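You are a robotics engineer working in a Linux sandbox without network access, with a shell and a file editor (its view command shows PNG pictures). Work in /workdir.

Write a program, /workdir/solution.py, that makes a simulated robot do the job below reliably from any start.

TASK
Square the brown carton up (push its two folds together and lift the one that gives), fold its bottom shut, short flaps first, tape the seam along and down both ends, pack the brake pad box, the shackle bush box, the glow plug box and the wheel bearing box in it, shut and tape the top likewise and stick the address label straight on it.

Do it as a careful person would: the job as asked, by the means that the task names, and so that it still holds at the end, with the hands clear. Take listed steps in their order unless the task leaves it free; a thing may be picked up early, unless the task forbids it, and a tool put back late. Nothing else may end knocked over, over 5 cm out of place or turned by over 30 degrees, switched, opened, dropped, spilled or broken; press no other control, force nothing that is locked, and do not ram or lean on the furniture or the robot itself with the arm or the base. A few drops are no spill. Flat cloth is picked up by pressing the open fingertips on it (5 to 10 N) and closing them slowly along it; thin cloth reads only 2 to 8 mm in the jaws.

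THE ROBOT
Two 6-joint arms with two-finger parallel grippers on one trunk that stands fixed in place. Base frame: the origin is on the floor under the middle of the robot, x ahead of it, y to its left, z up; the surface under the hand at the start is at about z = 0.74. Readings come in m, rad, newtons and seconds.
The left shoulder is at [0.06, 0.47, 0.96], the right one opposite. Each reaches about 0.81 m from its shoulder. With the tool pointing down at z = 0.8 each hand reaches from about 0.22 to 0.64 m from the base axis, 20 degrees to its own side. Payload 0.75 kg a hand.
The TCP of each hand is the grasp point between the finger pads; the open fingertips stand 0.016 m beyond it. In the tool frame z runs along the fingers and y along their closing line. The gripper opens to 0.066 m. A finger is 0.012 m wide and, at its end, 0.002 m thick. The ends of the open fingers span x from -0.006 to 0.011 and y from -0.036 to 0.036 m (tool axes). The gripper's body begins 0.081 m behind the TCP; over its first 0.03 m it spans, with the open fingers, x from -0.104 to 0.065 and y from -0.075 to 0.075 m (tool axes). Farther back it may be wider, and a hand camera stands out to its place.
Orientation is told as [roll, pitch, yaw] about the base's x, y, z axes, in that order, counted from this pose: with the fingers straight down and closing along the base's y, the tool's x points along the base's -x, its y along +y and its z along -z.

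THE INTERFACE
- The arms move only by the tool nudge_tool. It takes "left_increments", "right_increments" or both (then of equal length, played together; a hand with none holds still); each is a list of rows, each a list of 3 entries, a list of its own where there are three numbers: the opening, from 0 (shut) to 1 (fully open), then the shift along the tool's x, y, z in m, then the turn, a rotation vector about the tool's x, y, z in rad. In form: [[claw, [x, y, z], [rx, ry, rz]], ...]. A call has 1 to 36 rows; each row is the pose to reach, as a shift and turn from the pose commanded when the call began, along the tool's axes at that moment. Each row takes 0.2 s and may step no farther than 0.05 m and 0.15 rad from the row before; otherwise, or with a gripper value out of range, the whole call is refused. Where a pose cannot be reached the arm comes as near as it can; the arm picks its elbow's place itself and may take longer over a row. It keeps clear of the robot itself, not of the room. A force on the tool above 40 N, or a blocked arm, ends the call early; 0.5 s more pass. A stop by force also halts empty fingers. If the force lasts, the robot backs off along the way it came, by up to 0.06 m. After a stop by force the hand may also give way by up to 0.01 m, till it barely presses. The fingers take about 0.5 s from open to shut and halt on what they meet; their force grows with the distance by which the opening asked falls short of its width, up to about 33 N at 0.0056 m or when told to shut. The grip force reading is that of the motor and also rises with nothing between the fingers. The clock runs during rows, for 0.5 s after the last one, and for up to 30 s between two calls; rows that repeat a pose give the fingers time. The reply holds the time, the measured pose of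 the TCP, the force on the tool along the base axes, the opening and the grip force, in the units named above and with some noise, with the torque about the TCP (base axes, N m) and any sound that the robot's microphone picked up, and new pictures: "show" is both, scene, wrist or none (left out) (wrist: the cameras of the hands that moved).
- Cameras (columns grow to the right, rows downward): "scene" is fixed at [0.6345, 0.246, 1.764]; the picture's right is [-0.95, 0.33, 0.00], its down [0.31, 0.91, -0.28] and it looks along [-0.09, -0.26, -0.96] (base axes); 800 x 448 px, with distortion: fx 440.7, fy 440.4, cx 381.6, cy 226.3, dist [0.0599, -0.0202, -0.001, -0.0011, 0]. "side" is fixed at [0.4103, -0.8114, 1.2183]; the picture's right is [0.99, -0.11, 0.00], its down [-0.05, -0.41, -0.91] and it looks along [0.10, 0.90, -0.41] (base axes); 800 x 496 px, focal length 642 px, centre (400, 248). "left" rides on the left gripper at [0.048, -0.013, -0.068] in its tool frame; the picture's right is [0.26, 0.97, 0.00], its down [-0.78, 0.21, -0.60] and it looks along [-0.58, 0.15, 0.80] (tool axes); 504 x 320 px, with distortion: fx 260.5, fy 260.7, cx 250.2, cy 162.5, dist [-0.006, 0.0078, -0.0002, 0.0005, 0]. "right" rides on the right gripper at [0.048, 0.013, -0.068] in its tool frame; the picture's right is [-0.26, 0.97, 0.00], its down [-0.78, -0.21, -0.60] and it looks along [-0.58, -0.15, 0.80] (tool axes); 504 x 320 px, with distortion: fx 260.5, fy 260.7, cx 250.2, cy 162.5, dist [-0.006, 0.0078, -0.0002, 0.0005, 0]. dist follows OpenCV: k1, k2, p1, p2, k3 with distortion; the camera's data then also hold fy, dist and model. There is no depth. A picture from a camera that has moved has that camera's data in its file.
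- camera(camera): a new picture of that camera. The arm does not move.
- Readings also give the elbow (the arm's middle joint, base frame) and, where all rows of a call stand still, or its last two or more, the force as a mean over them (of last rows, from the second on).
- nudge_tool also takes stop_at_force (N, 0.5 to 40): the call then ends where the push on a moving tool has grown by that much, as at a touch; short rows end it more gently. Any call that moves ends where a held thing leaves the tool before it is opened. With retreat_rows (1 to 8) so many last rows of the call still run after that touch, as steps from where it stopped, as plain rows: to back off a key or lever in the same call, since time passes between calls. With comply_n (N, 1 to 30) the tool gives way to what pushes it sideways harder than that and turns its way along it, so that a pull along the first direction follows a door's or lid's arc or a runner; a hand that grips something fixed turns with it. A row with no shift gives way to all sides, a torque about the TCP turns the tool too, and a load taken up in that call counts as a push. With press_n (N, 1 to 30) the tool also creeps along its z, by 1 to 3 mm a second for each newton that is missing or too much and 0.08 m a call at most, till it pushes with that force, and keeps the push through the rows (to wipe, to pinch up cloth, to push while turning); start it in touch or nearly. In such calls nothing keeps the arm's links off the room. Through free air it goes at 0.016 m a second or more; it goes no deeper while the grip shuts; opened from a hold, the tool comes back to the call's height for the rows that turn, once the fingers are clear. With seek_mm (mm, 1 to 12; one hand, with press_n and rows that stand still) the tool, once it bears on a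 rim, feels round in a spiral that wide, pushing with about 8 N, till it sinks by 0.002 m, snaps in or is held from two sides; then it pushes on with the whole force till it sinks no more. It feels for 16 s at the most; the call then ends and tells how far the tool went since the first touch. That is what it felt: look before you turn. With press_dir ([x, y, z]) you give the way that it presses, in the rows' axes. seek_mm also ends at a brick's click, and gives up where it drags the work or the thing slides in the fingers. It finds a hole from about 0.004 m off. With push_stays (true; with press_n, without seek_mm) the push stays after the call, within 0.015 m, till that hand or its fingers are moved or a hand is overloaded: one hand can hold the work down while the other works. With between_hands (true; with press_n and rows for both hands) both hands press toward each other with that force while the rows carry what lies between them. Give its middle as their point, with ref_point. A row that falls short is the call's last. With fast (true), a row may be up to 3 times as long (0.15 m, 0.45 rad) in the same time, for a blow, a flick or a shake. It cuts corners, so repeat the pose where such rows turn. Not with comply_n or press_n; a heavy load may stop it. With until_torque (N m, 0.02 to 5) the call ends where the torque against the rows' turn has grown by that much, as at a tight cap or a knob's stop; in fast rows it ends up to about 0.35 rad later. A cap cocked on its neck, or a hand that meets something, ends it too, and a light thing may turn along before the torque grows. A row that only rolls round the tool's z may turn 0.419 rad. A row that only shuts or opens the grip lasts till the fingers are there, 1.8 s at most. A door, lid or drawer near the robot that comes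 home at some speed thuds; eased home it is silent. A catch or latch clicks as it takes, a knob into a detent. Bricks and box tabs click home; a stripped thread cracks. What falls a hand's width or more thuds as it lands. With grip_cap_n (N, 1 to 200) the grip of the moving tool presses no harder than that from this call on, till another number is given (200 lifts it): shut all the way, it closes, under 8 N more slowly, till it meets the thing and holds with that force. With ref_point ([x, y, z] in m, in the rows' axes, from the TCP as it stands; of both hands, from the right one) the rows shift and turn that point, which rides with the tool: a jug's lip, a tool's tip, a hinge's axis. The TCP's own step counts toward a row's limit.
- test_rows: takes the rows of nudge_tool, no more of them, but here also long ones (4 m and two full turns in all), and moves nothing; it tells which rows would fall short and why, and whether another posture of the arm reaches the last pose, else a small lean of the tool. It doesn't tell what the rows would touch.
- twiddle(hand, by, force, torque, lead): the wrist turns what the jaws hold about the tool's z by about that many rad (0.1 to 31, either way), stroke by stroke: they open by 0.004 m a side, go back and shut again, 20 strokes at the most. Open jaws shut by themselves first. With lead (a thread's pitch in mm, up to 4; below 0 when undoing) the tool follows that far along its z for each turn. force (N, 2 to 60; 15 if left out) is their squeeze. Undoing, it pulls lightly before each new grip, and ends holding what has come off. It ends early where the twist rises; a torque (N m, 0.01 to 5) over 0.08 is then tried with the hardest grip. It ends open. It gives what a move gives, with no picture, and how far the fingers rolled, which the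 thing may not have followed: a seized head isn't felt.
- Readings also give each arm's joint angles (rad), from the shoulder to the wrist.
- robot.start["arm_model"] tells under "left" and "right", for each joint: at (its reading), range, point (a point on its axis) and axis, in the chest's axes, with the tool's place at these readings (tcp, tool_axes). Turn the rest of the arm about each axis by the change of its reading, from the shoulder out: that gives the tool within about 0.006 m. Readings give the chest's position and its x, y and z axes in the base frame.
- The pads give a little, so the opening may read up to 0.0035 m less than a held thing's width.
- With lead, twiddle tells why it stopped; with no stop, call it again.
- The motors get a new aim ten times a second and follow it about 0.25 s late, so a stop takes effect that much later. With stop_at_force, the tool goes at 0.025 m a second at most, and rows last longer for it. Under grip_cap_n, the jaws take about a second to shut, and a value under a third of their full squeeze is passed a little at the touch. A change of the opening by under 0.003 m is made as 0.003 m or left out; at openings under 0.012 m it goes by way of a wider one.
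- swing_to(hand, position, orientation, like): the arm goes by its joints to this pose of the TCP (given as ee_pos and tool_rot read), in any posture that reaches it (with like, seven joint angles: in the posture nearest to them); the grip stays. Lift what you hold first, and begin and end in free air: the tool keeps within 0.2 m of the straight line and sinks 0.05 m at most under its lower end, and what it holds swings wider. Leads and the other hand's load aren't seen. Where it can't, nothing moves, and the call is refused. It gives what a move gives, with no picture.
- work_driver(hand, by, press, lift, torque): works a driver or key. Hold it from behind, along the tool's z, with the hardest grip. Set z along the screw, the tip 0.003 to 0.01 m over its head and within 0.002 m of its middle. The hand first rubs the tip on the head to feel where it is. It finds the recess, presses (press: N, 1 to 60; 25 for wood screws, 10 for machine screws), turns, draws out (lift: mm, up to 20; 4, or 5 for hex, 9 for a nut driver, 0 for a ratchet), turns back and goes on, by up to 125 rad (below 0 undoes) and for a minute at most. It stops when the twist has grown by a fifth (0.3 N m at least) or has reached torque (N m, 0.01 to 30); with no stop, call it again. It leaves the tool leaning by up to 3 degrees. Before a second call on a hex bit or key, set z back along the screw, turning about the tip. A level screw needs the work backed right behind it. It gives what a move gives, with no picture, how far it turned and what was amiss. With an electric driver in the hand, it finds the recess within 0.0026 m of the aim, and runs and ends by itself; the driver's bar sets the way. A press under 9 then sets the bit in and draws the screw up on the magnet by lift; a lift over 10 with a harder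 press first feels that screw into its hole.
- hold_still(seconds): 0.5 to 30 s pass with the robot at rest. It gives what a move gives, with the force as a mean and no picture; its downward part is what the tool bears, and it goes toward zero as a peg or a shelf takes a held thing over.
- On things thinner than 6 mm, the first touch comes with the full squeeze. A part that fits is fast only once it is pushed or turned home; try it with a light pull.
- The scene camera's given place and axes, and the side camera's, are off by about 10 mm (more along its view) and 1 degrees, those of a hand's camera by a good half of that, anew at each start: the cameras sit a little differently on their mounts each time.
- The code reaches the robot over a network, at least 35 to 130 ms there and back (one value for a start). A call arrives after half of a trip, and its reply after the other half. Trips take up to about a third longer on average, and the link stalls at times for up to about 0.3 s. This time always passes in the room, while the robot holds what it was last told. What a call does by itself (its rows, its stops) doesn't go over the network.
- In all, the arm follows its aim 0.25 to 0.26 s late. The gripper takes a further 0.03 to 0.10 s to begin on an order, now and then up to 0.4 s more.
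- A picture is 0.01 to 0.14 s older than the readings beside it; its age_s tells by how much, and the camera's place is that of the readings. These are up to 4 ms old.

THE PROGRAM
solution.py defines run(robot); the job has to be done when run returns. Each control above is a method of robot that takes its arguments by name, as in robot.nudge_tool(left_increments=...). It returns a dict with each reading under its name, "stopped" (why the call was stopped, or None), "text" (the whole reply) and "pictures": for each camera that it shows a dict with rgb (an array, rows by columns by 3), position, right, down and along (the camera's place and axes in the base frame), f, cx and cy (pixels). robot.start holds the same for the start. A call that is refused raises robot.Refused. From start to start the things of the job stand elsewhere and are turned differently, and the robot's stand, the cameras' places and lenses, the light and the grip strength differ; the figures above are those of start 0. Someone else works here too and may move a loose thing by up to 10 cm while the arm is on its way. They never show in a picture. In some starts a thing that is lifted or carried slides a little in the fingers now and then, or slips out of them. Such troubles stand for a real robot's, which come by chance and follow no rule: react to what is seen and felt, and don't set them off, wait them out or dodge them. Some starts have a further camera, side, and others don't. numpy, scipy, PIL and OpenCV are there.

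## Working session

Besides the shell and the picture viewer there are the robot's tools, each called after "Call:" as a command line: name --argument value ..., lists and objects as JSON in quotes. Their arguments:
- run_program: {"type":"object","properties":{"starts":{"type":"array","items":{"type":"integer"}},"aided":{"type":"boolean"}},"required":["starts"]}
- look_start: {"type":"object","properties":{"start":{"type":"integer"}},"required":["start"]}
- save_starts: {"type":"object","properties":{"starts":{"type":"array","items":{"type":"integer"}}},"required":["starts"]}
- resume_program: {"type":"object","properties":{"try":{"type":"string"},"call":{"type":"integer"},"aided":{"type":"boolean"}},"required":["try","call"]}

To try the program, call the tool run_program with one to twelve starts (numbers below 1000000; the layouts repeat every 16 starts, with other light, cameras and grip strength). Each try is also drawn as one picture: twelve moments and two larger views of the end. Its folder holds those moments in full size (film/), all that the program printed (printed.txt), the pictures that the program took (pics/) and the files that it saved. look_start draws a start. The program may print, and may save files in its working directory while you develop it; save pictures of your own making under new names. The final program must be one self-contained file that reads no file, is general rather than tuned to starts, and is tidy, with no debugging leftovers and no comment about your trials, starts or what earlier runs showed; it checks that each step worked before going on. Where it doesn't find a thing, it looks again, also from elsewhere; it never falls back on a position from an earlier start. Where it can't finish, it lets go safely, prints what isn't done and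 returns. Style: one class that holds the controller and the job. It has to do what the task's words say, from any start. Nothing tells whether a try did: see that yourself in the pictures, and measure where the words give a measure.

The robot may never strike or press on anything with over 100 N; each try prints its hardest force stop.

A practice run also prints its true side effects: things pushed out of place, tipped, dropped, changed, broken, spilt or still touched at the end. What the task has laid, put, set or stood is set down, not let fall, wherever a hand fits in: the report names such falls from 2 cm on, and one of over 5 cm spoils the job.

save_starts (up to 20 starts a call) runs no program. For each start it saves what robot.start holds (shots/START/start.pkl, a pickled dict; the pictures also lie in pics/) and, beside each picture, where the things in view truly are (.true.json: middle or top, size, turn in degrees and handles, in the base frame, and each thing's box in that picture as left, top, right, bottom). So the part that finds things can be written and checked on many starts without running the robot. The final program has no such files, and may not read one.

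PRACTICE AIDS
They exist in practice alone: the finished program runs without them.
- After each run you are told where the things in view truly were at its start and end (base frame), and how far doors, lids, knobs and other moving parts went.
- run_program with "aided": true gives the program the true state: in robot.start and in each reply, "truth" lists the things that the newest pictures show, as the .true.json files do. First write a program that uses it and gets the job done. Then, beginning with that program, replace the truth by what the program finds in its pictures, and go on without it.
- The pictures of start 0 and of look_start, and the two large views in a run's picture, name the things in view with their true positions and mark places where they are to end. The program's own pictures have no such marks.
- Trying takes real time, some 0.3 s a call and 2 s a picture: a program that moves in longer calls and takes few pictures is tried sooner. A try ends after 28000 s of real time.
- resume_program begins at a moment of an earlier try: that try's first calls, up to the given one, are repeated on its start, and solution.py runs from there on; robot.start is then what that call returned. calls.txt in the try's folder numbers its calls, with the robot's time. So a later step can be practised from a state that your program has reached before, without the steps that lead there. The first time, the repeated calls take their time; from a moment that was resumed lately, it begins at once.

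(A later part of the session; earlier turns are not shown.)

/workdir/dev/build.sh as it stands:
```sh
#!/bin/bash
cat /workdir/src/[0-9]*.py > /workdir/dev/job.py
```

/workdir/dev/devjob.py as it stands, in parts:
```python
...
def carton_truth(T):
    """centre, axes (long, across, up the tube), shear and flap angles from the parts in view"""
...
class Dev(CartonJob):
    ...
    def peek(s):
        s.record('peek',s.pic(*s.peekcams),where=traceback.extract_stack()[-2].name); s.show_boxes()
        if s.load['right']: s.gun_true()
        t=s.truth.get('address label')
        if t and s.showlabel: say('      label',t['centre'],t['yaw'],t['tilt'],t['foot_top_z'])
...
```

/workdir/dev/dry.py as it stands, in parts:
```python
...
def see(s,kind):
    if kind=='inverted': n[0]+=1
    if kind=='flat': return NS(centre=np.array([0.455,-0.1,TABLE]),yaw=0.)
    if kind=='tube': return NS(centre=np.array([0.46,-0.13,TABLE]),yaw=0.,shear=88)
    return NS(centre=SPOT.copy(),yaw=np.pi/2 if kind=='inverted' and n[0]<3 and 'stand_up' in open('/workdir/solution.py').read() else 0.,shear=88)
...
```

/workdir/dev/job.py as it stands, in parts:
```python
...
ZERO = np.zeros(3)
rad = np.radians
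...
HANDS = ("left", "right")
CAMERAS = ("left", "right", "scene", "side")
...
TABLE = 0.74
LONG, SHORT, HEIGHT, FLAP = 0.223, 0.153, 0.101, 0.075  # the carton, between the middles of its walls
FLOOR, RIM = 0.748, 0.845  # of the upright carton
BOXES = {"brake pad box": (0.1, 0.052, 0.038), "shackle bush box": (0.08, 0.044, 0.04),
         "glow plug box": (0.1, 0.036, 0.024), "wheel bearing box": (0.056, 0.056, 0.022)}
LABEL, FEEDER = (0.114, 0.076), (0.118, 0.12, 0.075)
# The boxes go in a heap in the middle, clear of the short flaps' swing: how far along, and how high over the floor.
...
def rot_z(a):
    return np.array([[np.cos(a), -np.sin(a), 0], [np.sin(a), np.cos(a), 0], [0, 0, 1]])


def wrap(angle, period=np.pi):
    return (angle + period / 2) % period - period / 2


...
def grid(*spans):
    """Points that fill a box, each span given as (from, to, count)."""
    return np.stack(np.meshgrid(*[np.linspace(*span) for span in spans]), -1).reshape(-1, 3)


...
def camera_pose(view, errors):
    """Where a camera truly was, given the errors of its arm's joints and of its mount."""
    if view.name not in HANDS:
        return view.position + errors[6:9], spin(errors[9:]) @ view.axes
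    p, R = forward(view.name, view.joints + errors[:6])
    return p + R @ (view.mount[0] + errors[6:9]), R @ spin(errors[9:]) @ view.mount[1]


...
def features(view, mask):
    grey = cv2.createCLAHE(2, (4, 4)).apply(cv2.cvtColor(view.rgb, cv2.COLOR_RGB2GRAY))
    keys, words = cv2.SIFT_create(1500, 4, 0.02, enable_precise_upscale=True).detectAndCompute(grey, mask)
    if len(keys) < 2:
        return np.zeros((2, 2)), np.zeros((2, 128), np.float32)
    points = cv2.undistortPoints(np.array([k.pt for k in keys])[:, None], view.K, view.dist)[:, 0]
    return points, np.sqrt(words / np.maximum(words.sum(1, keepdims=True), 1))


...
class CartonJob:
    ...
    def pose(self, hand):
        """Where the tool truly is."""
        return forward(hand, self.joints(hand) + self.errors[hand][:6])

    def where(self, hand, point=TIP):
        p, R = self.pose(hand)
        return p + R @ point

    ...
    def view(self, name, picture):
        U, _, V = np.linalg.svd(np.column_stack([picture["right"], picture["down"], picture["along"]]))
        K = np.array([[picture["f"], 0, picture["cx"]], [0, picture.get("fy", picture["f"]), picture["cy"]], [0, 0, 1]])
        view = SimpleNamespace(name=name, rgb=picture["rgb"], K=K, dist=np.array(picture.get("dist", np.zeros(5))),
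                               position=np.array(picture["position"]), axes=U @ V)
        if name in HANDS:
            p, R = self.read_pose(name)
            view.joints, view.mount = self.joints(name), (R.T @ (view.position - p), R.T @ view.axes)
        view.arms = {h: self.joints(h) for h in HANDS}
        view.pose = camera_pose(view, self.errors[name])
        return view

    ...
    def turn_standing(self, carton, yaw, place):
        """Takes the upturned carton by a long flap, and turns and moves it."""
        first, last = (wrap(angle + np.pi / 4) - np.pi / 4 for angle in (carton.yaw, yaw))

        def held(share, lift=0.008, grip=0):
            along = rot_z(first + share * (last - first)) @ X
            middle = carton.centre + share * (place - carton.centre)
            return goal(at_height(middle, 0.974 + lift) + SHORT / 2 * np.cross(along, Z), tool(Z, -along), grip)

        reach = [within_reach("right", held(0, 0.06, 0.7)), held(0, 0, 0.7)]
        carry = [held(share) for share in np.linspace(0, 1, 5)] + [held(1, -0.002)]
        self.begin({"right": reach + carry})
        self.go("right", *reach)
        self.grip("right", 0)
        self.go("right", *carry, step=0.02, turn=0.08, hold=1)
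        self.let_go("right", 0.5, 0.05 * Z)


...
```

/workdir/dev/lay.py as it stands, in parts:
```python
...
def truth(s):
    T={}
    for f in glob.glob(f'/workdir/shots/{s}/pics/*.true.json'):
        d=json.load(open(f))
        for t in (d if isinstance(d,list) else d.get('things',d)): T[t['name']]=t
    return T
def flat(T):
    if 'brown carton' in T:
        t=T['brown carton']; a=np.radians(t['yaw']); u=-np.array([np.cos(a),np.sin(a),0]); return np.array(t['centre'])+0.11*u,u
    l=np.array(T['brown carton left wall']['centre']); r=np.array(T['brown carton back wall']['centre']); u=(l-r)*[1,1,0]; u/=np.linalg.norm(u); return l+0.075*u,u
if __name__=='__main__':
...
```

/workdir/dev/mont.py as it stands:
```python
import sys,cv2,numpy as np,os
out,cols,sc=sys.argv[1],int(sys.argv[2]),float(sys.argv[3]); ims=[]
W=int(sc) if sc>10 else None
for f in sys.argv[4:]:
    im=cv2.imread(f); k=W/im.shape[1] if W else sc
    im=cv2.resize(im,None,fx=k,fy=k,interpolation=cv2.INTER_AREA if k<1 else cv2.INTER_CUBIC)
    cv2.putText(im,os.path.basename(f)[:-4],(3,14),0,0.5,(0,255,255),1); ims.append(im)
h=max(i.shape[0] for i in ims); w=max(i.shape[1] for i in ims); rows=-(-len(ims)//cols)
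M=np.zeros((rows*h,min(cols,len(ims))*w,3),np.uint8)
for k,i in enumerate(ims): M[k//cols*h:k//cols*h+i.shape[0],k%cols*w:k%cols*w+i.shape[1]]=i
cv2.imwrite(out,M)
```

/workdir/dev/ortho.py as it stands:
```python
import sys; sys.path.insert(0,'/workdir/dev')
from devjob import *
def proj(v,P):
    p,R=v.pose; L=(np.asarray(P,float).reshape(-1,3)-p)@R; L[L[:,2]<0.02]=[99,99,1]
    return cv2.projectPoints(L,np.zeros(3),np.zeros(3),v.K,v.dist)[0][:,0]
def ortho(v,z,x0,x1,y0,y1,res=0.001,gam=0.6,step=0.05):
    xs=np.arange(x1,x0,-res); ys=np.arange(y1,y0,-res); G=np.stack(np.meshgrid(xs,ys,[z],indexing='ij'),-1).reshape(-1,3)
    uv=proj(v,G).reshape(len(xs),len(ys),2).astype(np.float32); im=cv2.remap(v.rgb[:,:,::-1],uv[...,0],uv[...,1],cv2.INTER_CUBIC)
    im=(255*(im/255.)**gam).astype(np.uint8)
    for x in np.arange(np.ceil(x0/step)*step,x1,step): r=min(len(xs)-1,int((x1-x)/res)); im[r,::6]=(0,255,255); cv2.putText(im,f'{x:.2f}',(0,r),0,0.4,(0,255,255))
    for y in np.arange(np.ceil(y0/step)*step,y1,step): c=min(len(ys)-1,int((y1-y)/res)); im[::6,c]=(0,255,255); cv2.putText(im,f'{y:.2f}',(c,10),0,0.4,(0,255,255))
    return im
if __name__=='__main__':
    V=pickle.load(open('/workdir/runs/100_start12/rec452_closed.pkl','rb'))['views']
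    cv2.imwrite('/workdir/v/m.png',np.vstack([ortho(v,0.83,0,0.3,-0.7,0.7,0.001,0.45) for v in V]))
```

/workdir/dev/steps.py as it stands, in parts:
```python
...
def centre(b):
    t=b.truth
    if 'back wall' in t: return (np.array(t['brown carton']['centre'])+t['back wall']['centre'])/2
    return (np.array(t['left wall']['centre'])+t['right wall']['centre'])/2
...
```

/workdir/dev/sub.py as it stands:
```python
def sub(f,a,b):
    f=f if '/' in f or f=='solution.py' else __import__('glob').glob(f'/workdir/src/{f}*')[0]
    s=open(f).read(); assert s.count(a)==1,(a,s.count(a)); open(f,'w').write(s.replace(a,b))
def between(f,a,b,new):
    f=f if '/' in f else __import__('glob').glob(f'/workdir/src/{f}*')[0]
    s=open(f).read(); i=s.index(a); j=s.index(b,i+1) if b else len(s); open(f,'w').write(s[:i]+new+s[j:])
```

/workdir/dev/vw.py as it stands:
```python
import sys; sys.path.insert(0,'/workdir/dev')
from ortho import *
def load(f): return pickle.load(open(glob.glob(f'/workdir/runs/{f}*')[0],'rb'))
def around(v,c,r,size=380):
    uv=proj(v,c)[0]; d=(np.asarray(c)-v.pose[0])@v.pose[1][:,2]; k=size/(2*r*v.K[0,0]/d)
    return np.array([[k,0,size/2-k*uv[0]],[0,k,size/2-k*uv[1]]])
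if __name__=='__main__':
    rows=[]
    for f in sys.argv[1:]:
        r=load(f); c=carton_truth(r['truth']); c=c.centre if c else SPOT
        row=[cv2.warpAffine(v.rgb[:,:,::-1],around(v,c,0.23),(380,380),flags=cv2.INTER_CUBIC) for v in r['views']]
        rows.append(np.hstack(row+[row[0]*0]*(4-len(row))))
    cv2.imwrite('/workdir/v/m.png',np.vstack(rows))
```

View /workdir/v/m.png

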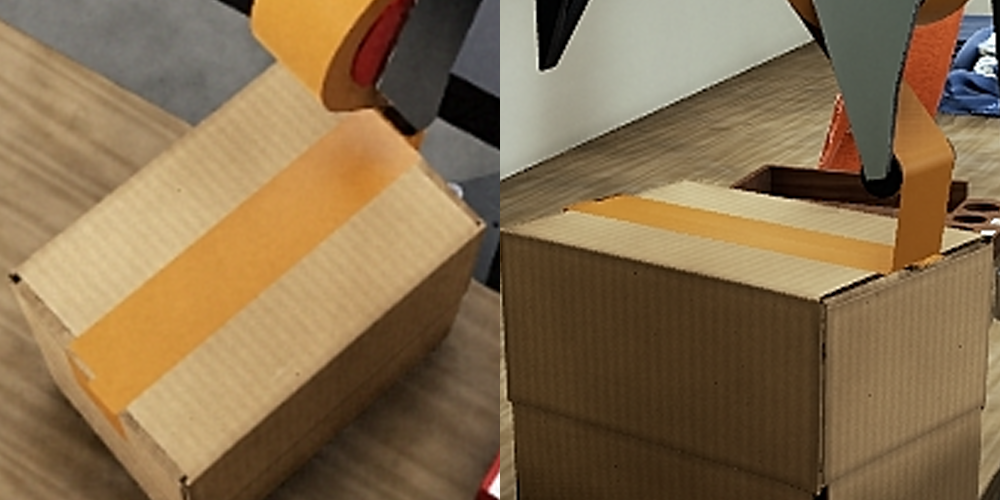

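```bash
cd /workdir; python3 - <<'EOF'
import sys; sys.path.insert(0,'/workdir/dev')
from vw import *
best=[]
for s in range(16):
    d=pickle.load(open(f'shots/{s}/start.pkl','rb'))
    for n,p in d['pictures'].items():
        if n in('scene','side'):
            m=(p['rgb'].min(2)>170).astype(np.uint8); k,l,st,c=cv2.connectedComponentsWithStats(m); 
            i=1+st[1:,4].argmax() if k>1 else 0
            x,y,w,h,a=st[i]; dark=(p['rgb'][y:y+h,x:x+w].max(2)<120).mean(); best.append((cv2.Laplacian(p['rgb'],cv2.CV_32F).std(),s,n))
print(sorted(best)[-8:])
r=load('118_start9/rec038'); print({k:v for k,v in r['known'].items() if 'leaf' in k})
v=[v for v in r['views'] if v.name=='scene'][0]; cv2.imwrite('v/a.png',v.rgb[:,:,::-1])
EOF
ls v | head -50; python3 dev/mont.py v/m.png 2 760 shots/2/pics/000_scene.png shots/5/pics/000_scene.png shots/7/pics/000_scene.png shots/13/pics/000_scene.png
```

```text
[(np.float32(52.857784), 14, 'side'), (np.float32(55.095978), 3, 'side'), (np.float32(55.586357), 1, 'side'), (np.float32(63.070694), 10, 'side'), (np.float32(63.625515), 9, 'side'), (np.float32(66.16914), 0, 'side'), (np.float32(67.681076), 4, 'side'), (np.float32(68.23763), 5, 'side')]
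{'leaflet': {'name': 'leaflet', 'centre': [0.77, -0.155, 0.873], 'size': [0.42, 0.193, 0.265], 'yaw': -86.0, 'tilt': 0, 'foot_top_z': [0.74, 1.005]}}
a.png
m.png
m2.png
scenes0.png
scenes1.png
sides.png
test.txt
```

View /workdir/v/m.png

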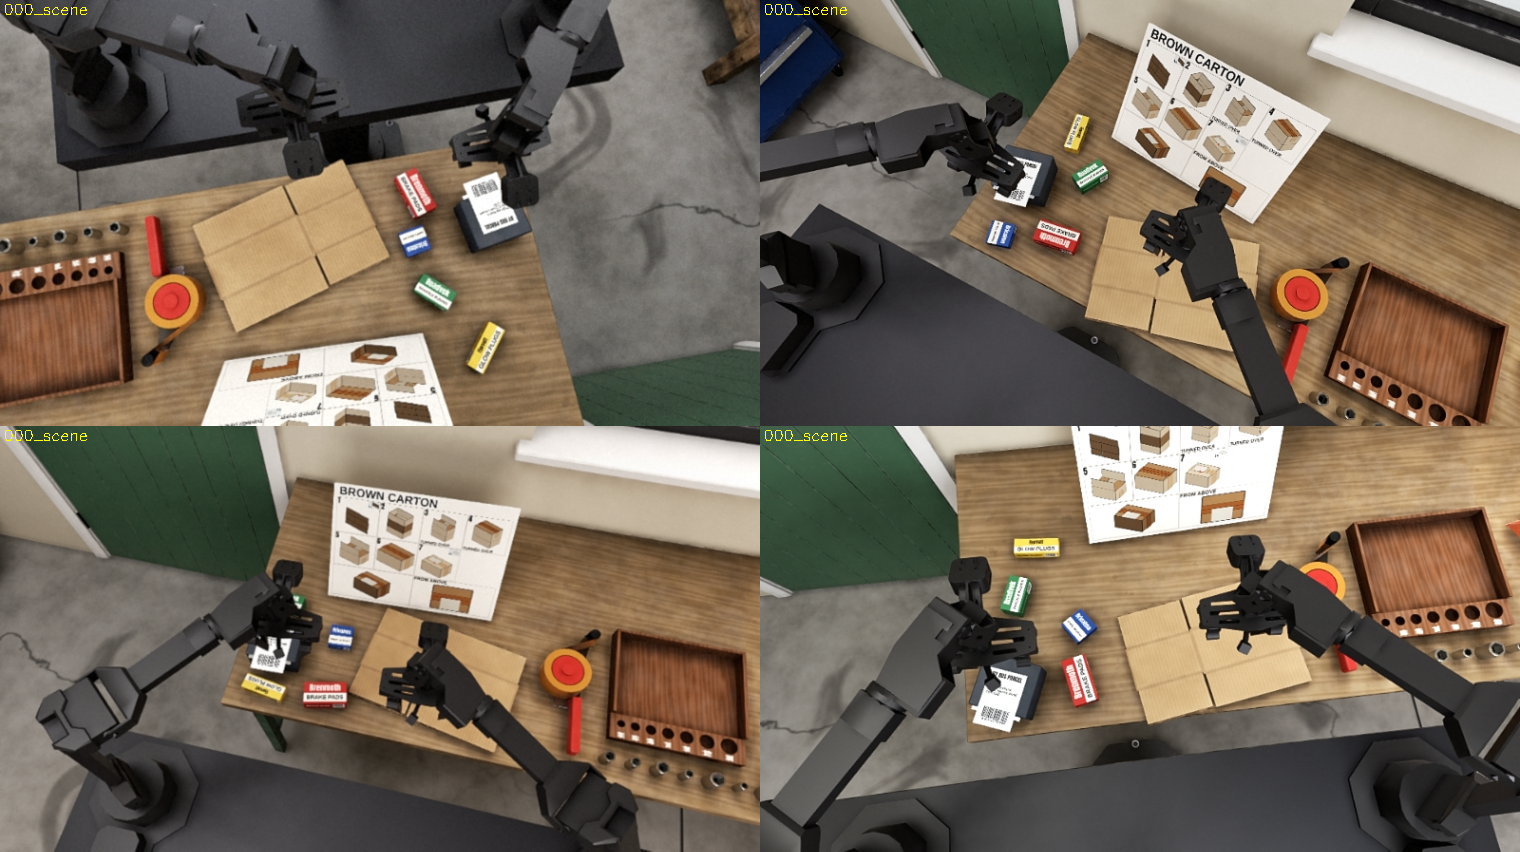

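```bash
cd /workdir; cat > dev/t.py <<'EOF'
import sys; sys.path.insert(0,'/workdir/dev')
from vw import *
from lay import truth
def V(n,p):
    K=np.array([[p['f'],0,p['cx']],[0,p.get('fy',p['f']),p['cy']],[0,0,1]]); return NS(name=n,rgb=p['rgb'],K=K,dist=np.array(p.get('dist',np.zeros(5)),float),pose=(np.array(p['position']),np.column_stack([p['right'],p['down'],p['along']])))
def px(v,P):
    uv=proj(v,P).round().astype(int); ok=(uv>=0).all(1)&(uv[:,0]<v.rgb.shape[1])&(uv[:,1]<v.rgb.shape[0]); return v.rgb[uv[ok,1],uv[ok,0]].astype(float)
def fmt(c): return '%3.0f/%5.2f/%5.2f'%(c[1],np.log((c[0]+5)/(c[1]+5)),np.log((c[2]+5)/(c[1]+5)))
H={'brake pad box':(170,5),'shackle bush box':(55,90),'glow plug box':(22,35),'wheel bearing box':(100,125)}
print('   cam    table-median   carton    white   red  green yellow blue')
for s in range(0,16):
    d=pickle.load(open(f'shots/{s}/start.pkl','rb')); T=truth(s)
    for n,p in d['pictures'].items():
        if (s+len(n))%2: continue
        v=V(n,p); c=px(v,grid((0.32,0.6,40),(-0.4,0.25,60),(0.74,0.74,1))); warm=c[(c[:,0]>c[:,2]*1.25)&(c[:,0]>60)]
        o=f'{s:2} {n[:5]:5} '+fmt(np.median(warm,0))
        t=T.get('brown carton back wall'); c=px(v,t['centre']+grid((-.04,.04,9),(-.04,.04,9),(0,0,1))); c=c[(c[:,0]>c[:,2]*1.25)&(c[:,0]>60)]; o+=' | '+(fmt(np.median(c,0)) if len(c)>20 else ' '*15)
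        t=T['address label']; c=px(v,t['centre']+grid((-.04,.04,15),(-.04,.04,15),(0,0,1))); c=c[c.min(1)>150]; o+=' | '+(fmt(np.median(c,0)) if len(c)>20 else ' '*15)
        for b,(lo,hi) in H.items():
            t=T.get(b); c=px(v,t['centre']+grid((-.05,.05,41),(-.05,.05,41),(0.01,0.01,1))) if t else np.zeros((0,3))
            if len(c):
                h=cv2.cvtColor(c[None].astype(np.uint8),cv2.COLOR_RGB2HSV)[0]; c=c[((h[:,0]>=lo)&(h[:,0]<=hi) if lo<hi else (h[:,0]>=lo)|(h[:,0]<=hi))&(h[:,1]>110)&(h[:,2]>50)]
            o+=' | '+(fmt(np.median(c,0)) if len(c)>25 else ' '*15)
        print(o.replace('0.','.').replace(' .','.'))
EOF
python3 dev/t.py
```

```text
   cam    table-median   carton    white   red  green yellow blue
 0 left  115/.24/-.34 |                 | 248/.00/.00 |  50/ 1.30/-.12 | 120/-.70/-.50 | 208/.12/-.93 |  80/-.51/.65
 0 side  147/.23/-.37 | 153/.22/-.35 | 245/.01/-.00 |  19/ 1.78/-.29 |  68/-.71/-.55 | 201/.13/-.83 |  48/-.31/.65
 1 scene 112/.19/-.34 | 133/.19/-.33 | 204/.00/-.01 |  53/.81/-.15 | 101/-.66/-.44 | 155/.13/-.90 |  61/-.34/.58
 1 right 153/.19/-.34 | 157/.19/-.34 |                 |                 |                 |                 |                
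 2 left  114/.22/-.31 |                 | 255/-.00/-.00 |  48/ 1.32/-.10 |  76/-.90/-.59 | 209/.11/-.90 |  73/-.46/.65
 2 side  168/.28/-.37 | 181/.23/-.34 | 255/.00/.00 |  26/ 1.73/-.22 |  78/-.63/-.49 | 227/.09/-.75 |  32/-.57/.78
 3 scene 140/.23/-.35 |                 | 255/.00/.00 |  68/ 1.03/-.15 |  87/-.69/-.53 | 224/.10/-.81 |  81/-.36/.58
 3 right 150/.21/-.34 | 158/.19/-.34 |                 |                 |                 | 210/.11/-.92 |                
 4 left  108/.20/-.33 |                 | 243/-.02/-.00 |  39/ 1.38/-.10 |  81/-.87/-.56 | 214/.08/-.93 |  69/-.52/.68
 4 side  129/.20/-.32 | 151/.17/-.32 | 240/-.02/.01 |  17/ 1.71/-.26 |  60/-.81/-.56 | 204/.08/-.83 |  40/-.42/.68
 5 scene 123/.21/-.33 |                 | 245/.00/-.00 |  51/ 1.06/-.11 |  98/-.61/-.44 | 206/.10/-.85 |  77/-.38/.58
 5 right 151/.20/-.34 | 153/.19/-.34 |                 |                 |                 |                 |                
 6 left  110/.26/-.31 |                 | 239/.00/.01 |  46/ 1.26/-.09 | 123/-.71/-.45 | 209/.10/-.89 |  75/-.45/.65
 6 side  123/.27/-.36 | 140/.26/-.38 | 252/.01/-.03 |  42/ 1.12/-.19 |  71/-.86/-.72 | 216/.13/-.75 |  62/-.33/.60
 7 scene 119/.27/-.34 |                 | 231/.00/-.01 |  62/.97/-.16 |                 | 204/.11/-.78 |  73/-.30/.58
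 7 right 158/.17/-.31 | 169/.15/-.32 |                 |  61/ 1.04/-.06 |                 |                 |                
 8 left   92/.26/-.32 |                 | 229/.01/-.02 |  49/ 1.14/-.16 | 109/-.75/-.52 |                 |  66/-.42/.62
 8 side  139/.38/-.41 | 166/.27/-.40 | 255/.00/-.00 |   8/ 2.03/-.37 |  66/-.67/-.66 | 221/.14/-.79 |  30/-.46/.72
 9 scene 136/.18/-.32 | 154/.19/-.35 | 253/-.02/.00 |  56/ 1.05/-.07 | 125/-.65/-.40 | 213/.08/-.73 |  79/-.41/.56
 9 right 136/.24/-.35 | 146/.23/-.35 |                 |  45/ 1.28/-.15 |  88/-.70/-.49 |                 |                
10 left  114/.22/-.36 |                 | 255/.00/.00 |                 |  77/-.80/-.60 | 220/.11/-1.00 |  70/-.49/.67
10 side  150/.23/-.37 | 166/.19/-.35 | 255/.00/.00 |  37/ 1.31/-.15 |  77/-.74/-.54 | 206/.12/-.86 |  55/-.43/.56
11 scene 143/.20/-.32 | 170/.19/-.34 | 248/.01/-.01 |  64/.98/-.09 | 138/-.63/-.43 | 209/.12/-.82 |  80/-.38/.57
11 right 160/.15/-.31 | 166/.14/-.30 |                 |                 |                 |                 |  83/-.49/.64
12 left  149/.21/-.31 |                 | 255/.00/.00 |  64/ 1.11/-.08 |  73/-.86/-.57 | 233/.08/-.82 |  79/-.48/.66
12 side  137/.27/-.35 | 149/.23/-.35 | 245/.01/-.01 |  20/ 1.62/-.22 |  64/-.83/-.62 | 202/.13/-.81 |  40/-.25/.67
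13 scene 158/.18/-.29 | 194/.15/-.28 | 255/.00/.00 |  67/ 1.00/-.10 |  82/-.64/-.51 | 230/.07/-.82 |  84/-.43/.61
13 right 159/.18/-.33 | 163/.18/-.33 |                 |                 |                 |                 |  43/-.47/.65
14 left  122/.24/-.31 |                 |                 |                 | 130/-.69/-.46 |                 |  88/-.49/.65
14 side  137/.17/-.32 | 142/.16/-.30 | 255/-.05/.00 |  29/ 1.30/-.14 |  68/-.65/-.34 | 191/.07/-.90 |  50/-.49/.73
15 scene 131/.22/-.34 | 158/.21/-.36 | 239/.02/-.01 |  57/ 1.05/-.13 |  77/-.62/-.54 | 202/.12/-.86 |  66/-.34/.61
15 right 142/.25/-.37 | 144/.24/-.37 |                 |                 |                 |                 |  68/-.48/.68
```

```bash
cd /workdir; cat > src/30_vision.py <<'EOF'


# ---- Fitting models to pictures
# A model turns rows of parameters into faces (each a corner and its two sides) and into coloured points.

def colour_map(rgb, colour):
    """How well each pixel has one of the colours that are named, from 0 to 1."""
    red, green, blue = cv2.split(np.log(cv2.GaussianBlur(rgb, (0, 0), 0.7) + np.float32(12)))
    u, v = red - green, blue - green
    return np.clip(0.5 + 5 * np.max([np.min([a * u + b * v + c * green - least for a, b, c, least in COLOURS[name]], 0)
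                                     for name in colour.split()], 0), 0, 1)


def edge_map(rgb):
    """How clearly an edge runs through each pixel, for eight directions; the dark robot's are left out."""
    logs = cv2.GaussianBlur(np.log(rgb + np.float32(20)), (0, 0), 1)
    dx, dy = cv2.Sobel(logs, -1, 1, 0), cv2.Sobel(logs, -1, 0, 1)
    tensor = cv2.GaussianBlur(np.dstack([(a * b).sum(2) for a, b in ((dx, dx), (dx, dy), (dy, dy))]), (0, 0), 0.8)
    turns = np.arange(8) * np.pi / 4
    sharp = np.maximum(tensor @ np.float32([-1 - 2 * np.cos(turns), -4 * np.sin(turns), -1 + 2 * np.cos(turns)]), 0)
    return sharp / (sharp + 0.2)


def project(view, points):
    local = (points - view.pose[0]) @ view.pose[1]
    return local[..., :2] / np.maximum(local[..., 2:], 1e-3) * np.diag(view.K)[:2] + view.K[:2, 2]


def sample(picture, pixels, *layer):
    """The picture's values at pixel places, and which of these lie inside it."""
    column, row = np.moveaxis(np.rint(pixels).astype(int), -1, 0)
    inside = (row >= 0) & (row < picture.shape[0]) & (column >= 0) & (column < picture.shape[1])
    return picture[(row * inside, column * inside) + layer] * inside, inside


def hidden(eye, points, faces):
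    """Which points, given for each row of faces, lie behind a face."""
    frames = faces[:, :, [1, 2, 0]] - [ZERO, ZERO, eye]
    s, t, depth = np.moveaxis((points - eye)[:, None] @ np.linalg.inv(frames), -1, 0)
    return ((depth > 1.004) & (np.minimum(s, t) > 0.01) & (np.maximum(s, t) < depth - 0.01)).any(1)


def edge_samples(view, edges, faces):
    """An edge map's values along the faces' edges, and which of them the view shows."""
    corner, a, b = np.moveaxis(faces, 2, 0)
    starts, sides = np.hstack([corner, corner, corner + a, corner + b]), np.hstack([a, b, b, a])
    points = (starts[:, :, None] + np.linspace(0.08, 0.92, 7)[:, None] * sides[:, :, None]).reshape(len(faces), -1, 3)
    pixels = project(view, points)
    run = pixels[:, 1::7] - pixels[:, ::7]
    direction = np.rint(np.arctan2(run[..., 1], run[..., 0]) * 8 / np.pi).astype(int) % 8
    values, inside = sample(edges, pixels, np.repeat(direction, 7, 1))
    shown = inside & ~hidden(view.pose[0], points, faces)
    return values * shown, shown


def fit(views, model, start, spread, crowd=1200):
    """The parameters within start ± spread that suit the views best, found by evolution from coarse to fine."""
    def blurred(picture, view, blur):
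        width = blur * view.K[0, 0] / np.linalg.norm(middle - view.pose[0])
        if picture.ndim == 2:
            return cv2.GaussianBlur(picture, (0, 0), width)
        return cv2.GaussianBlur(picture, (0, 0), width) - cv2.blur(picture, (int(3 * width + 6) * 2 + 1,) * 2)

    def score(rows):
        (faces, points), total = model(rows), np.zeros(len(rows))
        for view, layers in zip(views, soft):
            if faces is not None:
                total += edge_samples(view, layers["edges"], faces)[0].mean(1) * (2 + 400 * blur)
            for colour in points:
                total += sample(layers[colour], project(view, points[colour]))[0].mean(1)
        return total

    start, spread, random = np.array(start, float), np.array(spread, float), np.random.default_rng(0)
    faces, points = model(start[None])
    middle = (faces[:, :, 0] if faces is not None else next(iter(points.values()))).mean((0, 1))
    maps = [{"edges": edge_map(v.rgb)} if faces is not None else {} for v in views]
    for view, layers in zip(views, maps):
        layers.update({colour: colour_map(view.rgb, colour) for colour in points})
    rows = np.vstack([start, start + spread * random.uniform(-1, 1, (crowd, len(start)))])
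    for blur in (0.008, 0.003, 0.001):
        soft = [{name: blurred(picture, view, blur) for name, picture in layers.items()} for view, layers in zip(views, maps)]
        for _ in range(7):
            best = rows[np.argsort(-np.concatenate([score(part) for part in np.array_split(rows, 1 + len(rows) // 300)]))[:12]]
            parents, mates = best[random.integers(12, size=(2, 120))]
            rows = np.where(random.random(parents.shape) < 0.25, mates, parents)
            size = spread * np.exp(random.uniform(-5, -0.7, (120, 1))) * (random.random(rows.shape) < 2.5 / len(start))
            rows = np.vstack([best, np.clip(rows + size * random.normal(size=rows.shape), start - spread, start + spread)])
    faces, points = model(best[:1])
    shares = {colour: [sample(layers[colour], project(v, points[colour]))[0].mean() for v, layers in zip(views, maps)] for colour in points}
    if faces is not None:
        seen = [edge_samples(v, cv2.dilate(layers["edges"], None), faces) for v, layers in zip(views, maps)]
        shares["edges"] = [values.sum() / max(shown.sum(), shown.size / 5) for values, shown in seen]
    return best[0], {name: np.sort(share)[-2:].mean() for name, share in shares.items()}


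def heading(yaw):
    return np.stack([np.cos(yaw), np.sin(yaw), 0 * yaw], -1)


def placed(rows, points, z=TABLE):
    """Points of a thing whose x, y and yaw head each row."""
    along = heading(rows[:, 2])
    return np.c_[rows[:, :2], np.full(len(rows), z)][:, None] + points @ np.stack([along, np.cross(Z, along), 0 * along + Z], 1)


def sleeve(middle, a, b, c):
    """The four faces that run along c from round the parallelogram a, b."""
    middle, a, b, c = np.broadcast_arrays(middle, a, b, c)
    corner = middle - (a + b) / 2
    return np.stack([np.stack([corner + shift, side, c], 1) for shift, side in ((0, a), (a, b), (a + b, -a), (b, -b))], 1)


def lying_carton(rows):
    """Rows: x, y and yaw of the long wall that lies on the table, and the angle of the short walls to it."""
    along, shear = heading(rows[:, 2]), rows[:, 3:]
    across, length = np.cross(Z, along), HEIGHT + 2 * FLAP
    up = (SHORT - 0.003 * np.cos(shear)) * (Z * np.sin(shear) - across * np.cos(shear))
    middle = np.c_[rows[:, :2], np.full(len(rows), TABLE + 0.003)] + up / 2 - length / 2 * along
    return sleeve(middle, (LONG - 0.003 * np.cos(shear)) * across, up, length * along), {}


def standing_carton(rows, rim):
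    """Rows: x, y, yaw, the angle between the walls, and how far the right, far, left and near flaps are folded in."""
    walls = sleeve(np.c_[rows[:, :2], np.full(len(rows), TABLE)], LONG * heading(rows[:, 2]),
                   SHORT * heading(rows[:, 2] + rows[:, 3]), (rim - TABLE) * Z)
    corner, side, up = np.moveaxis(walls, 2, 0)
    along, angles = side / np.linalg.norm(side, axis=2, keepdims=True), rows[:, 4:, None]
    hinge = corner + up + 0.003 * along - np.outer([0, 0.005, 0, 0.005], Z)
    flaps = np.stack([hinge, side - 0.006 * along, FLAP * (Z * np.cos(angles) + np.cross(Z, along) * np.sin(angles))], 2)
    return np.hstack([walls, flaps]), {}


def lying_box(rows, size, colour):
    """Rows: x, y, yaw and the height of the box's underside."""
    along = heading(rows[:, 2])
    faces = sleeve(np.c_[rows[:, :2], rows[:, 3] + size[2] / 2] - size[0] / 2 * along, size[1] * np.cross(Z, along), size[2] * Z, size[0] * along)
    points = placed(rows, grid((-0.45, 0.45, 7), (-0.43, 0.43, 5), (0.1, 0.92, 3)) * size, 0) + rows[:, None, 3:] * Z
    return faces, {colour: points, colour + " white": points}
EOF
python3 - <<'EOF'
import sys; sys.path.insert(0,'/workdir/dev')
from sub import *
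sub('00',"LABEL, FEEDER =",'''BOX_COLOURS = dict(zip(BOXES, ("red", "green", "yellow", "blue")))
# A colour meets all of its rows: a * log(red / green) + b * log(blue / green) + c * log(green) > d.
COLOURS = {"red": [(1, 0, 0, 0.55), (1, 1, 0, 0.3)], "green": [(-1, 0, 0, 0.17), (0, -1, 0, 0.17)],
           "yellow": [(-1, 0, 0, -0.25), (1, 0, 0, -0.1), (-1, -1, 0, 0.38)], "blue": [(-1, 1, 0, 0.4), (0, 1, 0, 0.2)],
           "orange": [(1, 0, 0, 0.17), (0, -1, 0, 0.6), (0, 0, 1, 4)], "white": [(0, 1, 0, -0.17), (0, 0, 1, 5.1)]}
LABEL, FEEDER =''')
sub('20',"    points = cv2.undistortPoints(np.array([k.pt for k in keys])[:, None], view.K, view.dist)[:, 0]\n","    points = (np.array([k.pt for k in keys]) - view.K[:2, 2]) / np.diag(view.K)[:2]\n")
sub('40','''        view = SimpleNamespace(name=name, rgb=picture["rgb"], K=K, dist=np.array(picture.get("dist", np.zeros(5))),
                               position=np.array(picture["position"]), axes=U @ V)
''','''        maps = cv2.initUndistortRectifyMap(K, np.array(picture.get("dist", np.zeros(5))), None, K, picture["rgb"].shape[1::-1], cv2.CV_32F)
        rgb = cv2.remap(picture["rgb"], *maps, cv2.INTER_CUBIC, borderMode=cv2.BORDER_REPLICATE)
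        view = SimpleNamespace(name=name, rgb=rgb, K=K, position=np.array(picture["position"]), axes=U @ V)
''')
sub('/workdir/dev/ortho.py',"v.K,v.dist)","v.K,getattr(v,'dist',np.zeros(5)))")
sub('/workdir/dev/vw.py',"def load(f): return pickle.load(open(glob.glob(f'/workdir/runs/{f}*')[0],'rb'))","""def load(f):
    r=pickle.load(open(f if f.endswith('.pkl') else glob.glob(f'/workdir/runs/{f}*')[0],'rb'))
    for v in r['views']:
        if hasattr(v,'dist'):
            v.rgb=cv2.remap(v.rgb,*cv2.initUndistortRectifyMap(v.K,v.dist.astype(float),None,v.K,v.rgb.shape[1::-1],cv2.CV_32F),cv2.INTER_CUBIC,borderMode=cv2.BORDER_REPLICATE); del v.dist
    return r
def draw(views,faces,points,c,r=0.2,size=380):
    row=[]
    for v in views:
        A=around(v,c,r,size); im=cv2.warpAffine(v.rgb[:,:,::-1],A,(size,size),flags=cv2.INTER_CUBIC); im=(255*(im/255.)**0.75).astype(np.uint8)
        T=lambda P:((project(v,P)@A[:,:2].T+A[:,2]).clip(-2000,2000)*8).astype(np.int32)
        if faces is not None:
            o,a,b=np.moveaxis(faces[0],1,0); S=np.vstack([o,o,o+a,o+b]); D=np.vstack([a,b,b,a]); P=(S[:,None]+np.linspace(0,1,14)[:,None]*D[:,None]).reshape(1,-1,3)
            for q in T(P[~hidden(v.pose[0],P,faces)]): cv2.circle(im,tuple(map(int,q)),6,(0,255,0),-1,16,3)
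        for k,P in points.items():
            for q in T(P[0]): cv2.circle(im,tuple(map(int,q)),4,(255,255,0),-1,16,3)
        row.append(im)
    return np.hstack(row+[row[0]*0]*(4-len(row)))""")
EOF
bash dev/build.sh; cat > dev/ev1.py <<'EOF'
import sys,time; sys.path.insert(0,'/workdir/dev')
from vw import *
rng=np.random.default_rng(1); ims=[]
def flaps_of(c,yaw):
    out=[]
    for d in (-Y,X,Y,-X):
        o=rot_z(yaw)@d; f=[a for (w,k),(n,a) in c.flaps.items() if n@o>0.8 and (k=='top')==(c.R[2,2]>0)]; out.append(f[0] if f else np.nan)
    return np.array(out)
for f in sorted(glob.glob('/workdir/runs/*/rec*.pkl')):
    if not any(k in f for k in ('flat','tube','upturned','upright','inverted','closed')) or not any(a in f for a in sys.argv[1:]): continue
    r=load(f); c=carton_truth(r.get('known',r['truth']) if 'flat' in f else r['truth'])
    if c is None: print('no truth',f); continue
    for cams in (CAMERAS,HANDS):
        V=[v for v in r['views'] if v.name in cams]; t=time.time(); e=c.R[:,0]; a=np.arctan2(e[1],e[0])
        if abs(c.R[2,2])<0.5:
            yaw=wrap(a-np.pi/2); T=np.r_[(c.centre+0.075*np.cos(rad(c.shear))*rot_z(yaw)@Y)[:2],yaw,rad(c.shear)]; m=lying_carton
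            p,q=fit(V,m,[0.42,-0.1,0,rad(2)],[0.14,0.2,0.7,0],4000) if 'flat' in f else fit(V,m,[0.455,-0.145,0,rad(88)],[0.05,0.05,0.25,0.3])
            err=np.r_[(p-T)[:2]*1e3,np.degrees(p-T)[2:]]
        else:
            yaw=wrap(a); rim=0.9165 if c.R[2,2]<0 else RIM; m=lambda rows:standing_carton(rows,rim); F=flaps_of(c,yaw)
            p,q=fit(V,m,np.r_[c.centre[:2]+rng.uniform(-.02,.02,2),yaw+rng.uniform(-.1,.1),rad(90),rad([15,50,15,50])],np.r_[0.04,0.04,0.2,0.12,rad([80,65,80,65])])
            err=np.r_[(p[:2]-c.centre[:2])*1e3,np.degrees(p[2]-yaw),abs(np.degrees(p[3])-90)-abs(c.shear-90),np.degrees(p[4:])-F]
        print(f[14:-4].replace('_start','s').replace('/rec',' ')[:18] if len(V)>2 else ' '*18,' '.join(f'{x:.1f}' if i<4 else f'{x:.0f}' for i,x in enumerate(err)),'q%.2f'%q['edges'],'%.0fs'%(time.time()-t),end=' | ' if len(V)>2 else '\n',flush=True)
        if len(V)>2: ims.append(draw(V,*m(p[None]),c.centre,0.23))
cv2.imwrite('/workdir/v/m.png',np.vstack(ims[:4]))
EOF
python3 dev/ev1.py 118_start9 112_start 115_ 118_start11 121_ | tr -s ' '
```

```text
112s0 042_flat -1.4 5.0 0.4 0.0 q0.89 1s | -0.5 5.1 0.4 0.0 q0.84 0s
112s0 069_tube -0.8 -0.7 -0.5 1.6 q0.86 0s | -0.3 -1.5 -0.6 0.5 q0.76 0s
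112s0 081_upturned -0.3 2.3 0.6 1.0 -2 0 0 1 q0.80 1s | 0.1 4.0 0.8 -0.1 1 -0 -0 1 q0.79 0s
112s0 093_upturned -0.4 1.4 0.5 -0.2 -2 -1 1 -11 q0.86 1s | -0.6 1.6 0.8 0.3 -2 -1 -1 -1 q0.85 0s
112s0 115_upturned -1.1 2.5 0.6 -0.0 1 -2 -2 -2 q0.88 1s | -0.9 3.5 0.4 -0.4 1 -3 -1 -2 q0.87 0s
112s0 127_upturned -0.3 2.4 1.1 0.4 -1 nan 1 -5 q0.79 1s | -1.0 5.9 -0.4 -1.7 -2 nan -1 -2 q0.76 0s
112s0 139_upturned 0.1 2.4 0.7 -0.4 -4 0 -1 -3 q0.82 1s | -0.3 2.9 -0.6 -1.0 -2 -3 -1 -3 q0.77 0s
112s1 042_flat 3.4 -1.3 -0.1 0.0 q0.86 0s | 4.5 -3.0 0.0 0.0 q0.86 0s
112s11 042_flat 1.9 -1.1 -0.7 0.0 q0.90 0s | 0.2 -1.2 -0.4 0.0 q0.85 0s
112s4 042_flat -0.7 -1.5 -0.3 0.0 q0.91 1s | -1.7 -1.6 -0.3 0.0 q0.89 0s
115s0 042_flat -2.5 5.0 0.5 0.0 q0.89 1s | -0.8 3.8 0.3 0.0 q0.84 0s
115s11 042_flat 0.4 -1.3 -0.3 0.0 q0.89 1s | 0.2 -1.4 -0.3 0.0 q0.85 0s
115s4 042_flat -1.3 -1.2 -0.1 0.0 q0.91 1s | -1.2 -1.6 -0.3 0.0 q0.89 0s
118s11 042_flat 1.0 -1.6 -0.6 0.0 q0.90 0s | 1.0 -1.5 -0.5 0.0 q0.85 0s
118s9 042_flat 3.7 2.9 0.7 0.0 q0.90 0s | 5.1 5.0 0.5 0.0 q0.86 0s
118s9 076_tube 5.3 15.0 0.8 -4.3 q0.81 0s | 6.2 15.5 1.4 -3.3 q0.68 0s
118s9 088_upturned 3.8 2.5 0.9 -0.1 0 3 -0 -2 q0.80 1s | 4.1 3.8 0.9 0.6 0 4 -0 6 q0.76 0s
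118s9 100_upturned 3.4 1.9 0.4 -0.1 0 -4 -0 -3 q0.85 1s | 4.4 3.3 0.5 2.1 1 -9 -3 -4 q0.80 0s
118s9 123_upturned 3.2 1.9 1.0 -0.0 -0 -4 -1 -3 q0.85 1s | 3.1 4.0 0.5 -0.8 -2 -4 -0 -3 q0.84 0s
118s9 136_upturned 3.3 1.2 -0.1 -0.5 -1 -5 -0 -5 q0.80 1s | 3.2 2.5 0.1 -0.1 5 -5 2 -86 q0.73 0s
118s9 148_upturned 3.2 3.0 -0.1 -0.2 -3 -10 -2 -8 q0.85 1s | 2.7 4.9 0.1 -0.2 -3 -9 -3 -9 q0.82 0s
118s9 209_upturned 3.0 1.5 -0.1 -1.1 -4 -9 -12 -8 q0.82 1s | 3.8 2.0 0.6 -1.4 -4 -83 -139 -8 q0.65 0s
118s9 232_upright 3.9 1.6 0.3 0.4 -0 -1 -1 1 q0.82 1s | 4.7 4.6 1.5 -0.9 0 2 1 0 q0.76 0s
118s9 244_upright 4.3 2.7 0.3 0.1 1 -1 2 1 q0.88 1s | 4.9 3.4 0.1 0.3 1 -0 2 -1 q0.82 0s
118s9 253_upright 4.6 4.1 -0.3 0.8 1 -1 nan 1 q0.88 1s | 5.2 5.1 0.3 -0.3 -1 0 nan 0 q0.85 0s
121s11 042_flat 1.1 -0.9 -0.5 0.0 q0.89 1s | 0.8 -1.1 -0.6 0.0 q0.84 0s
121s11 096_tube -2.1 34.7 -0.5 -12.9 q0.60 0s | -5.9 34.8 0.7 -12.8 q0.53 0s
```

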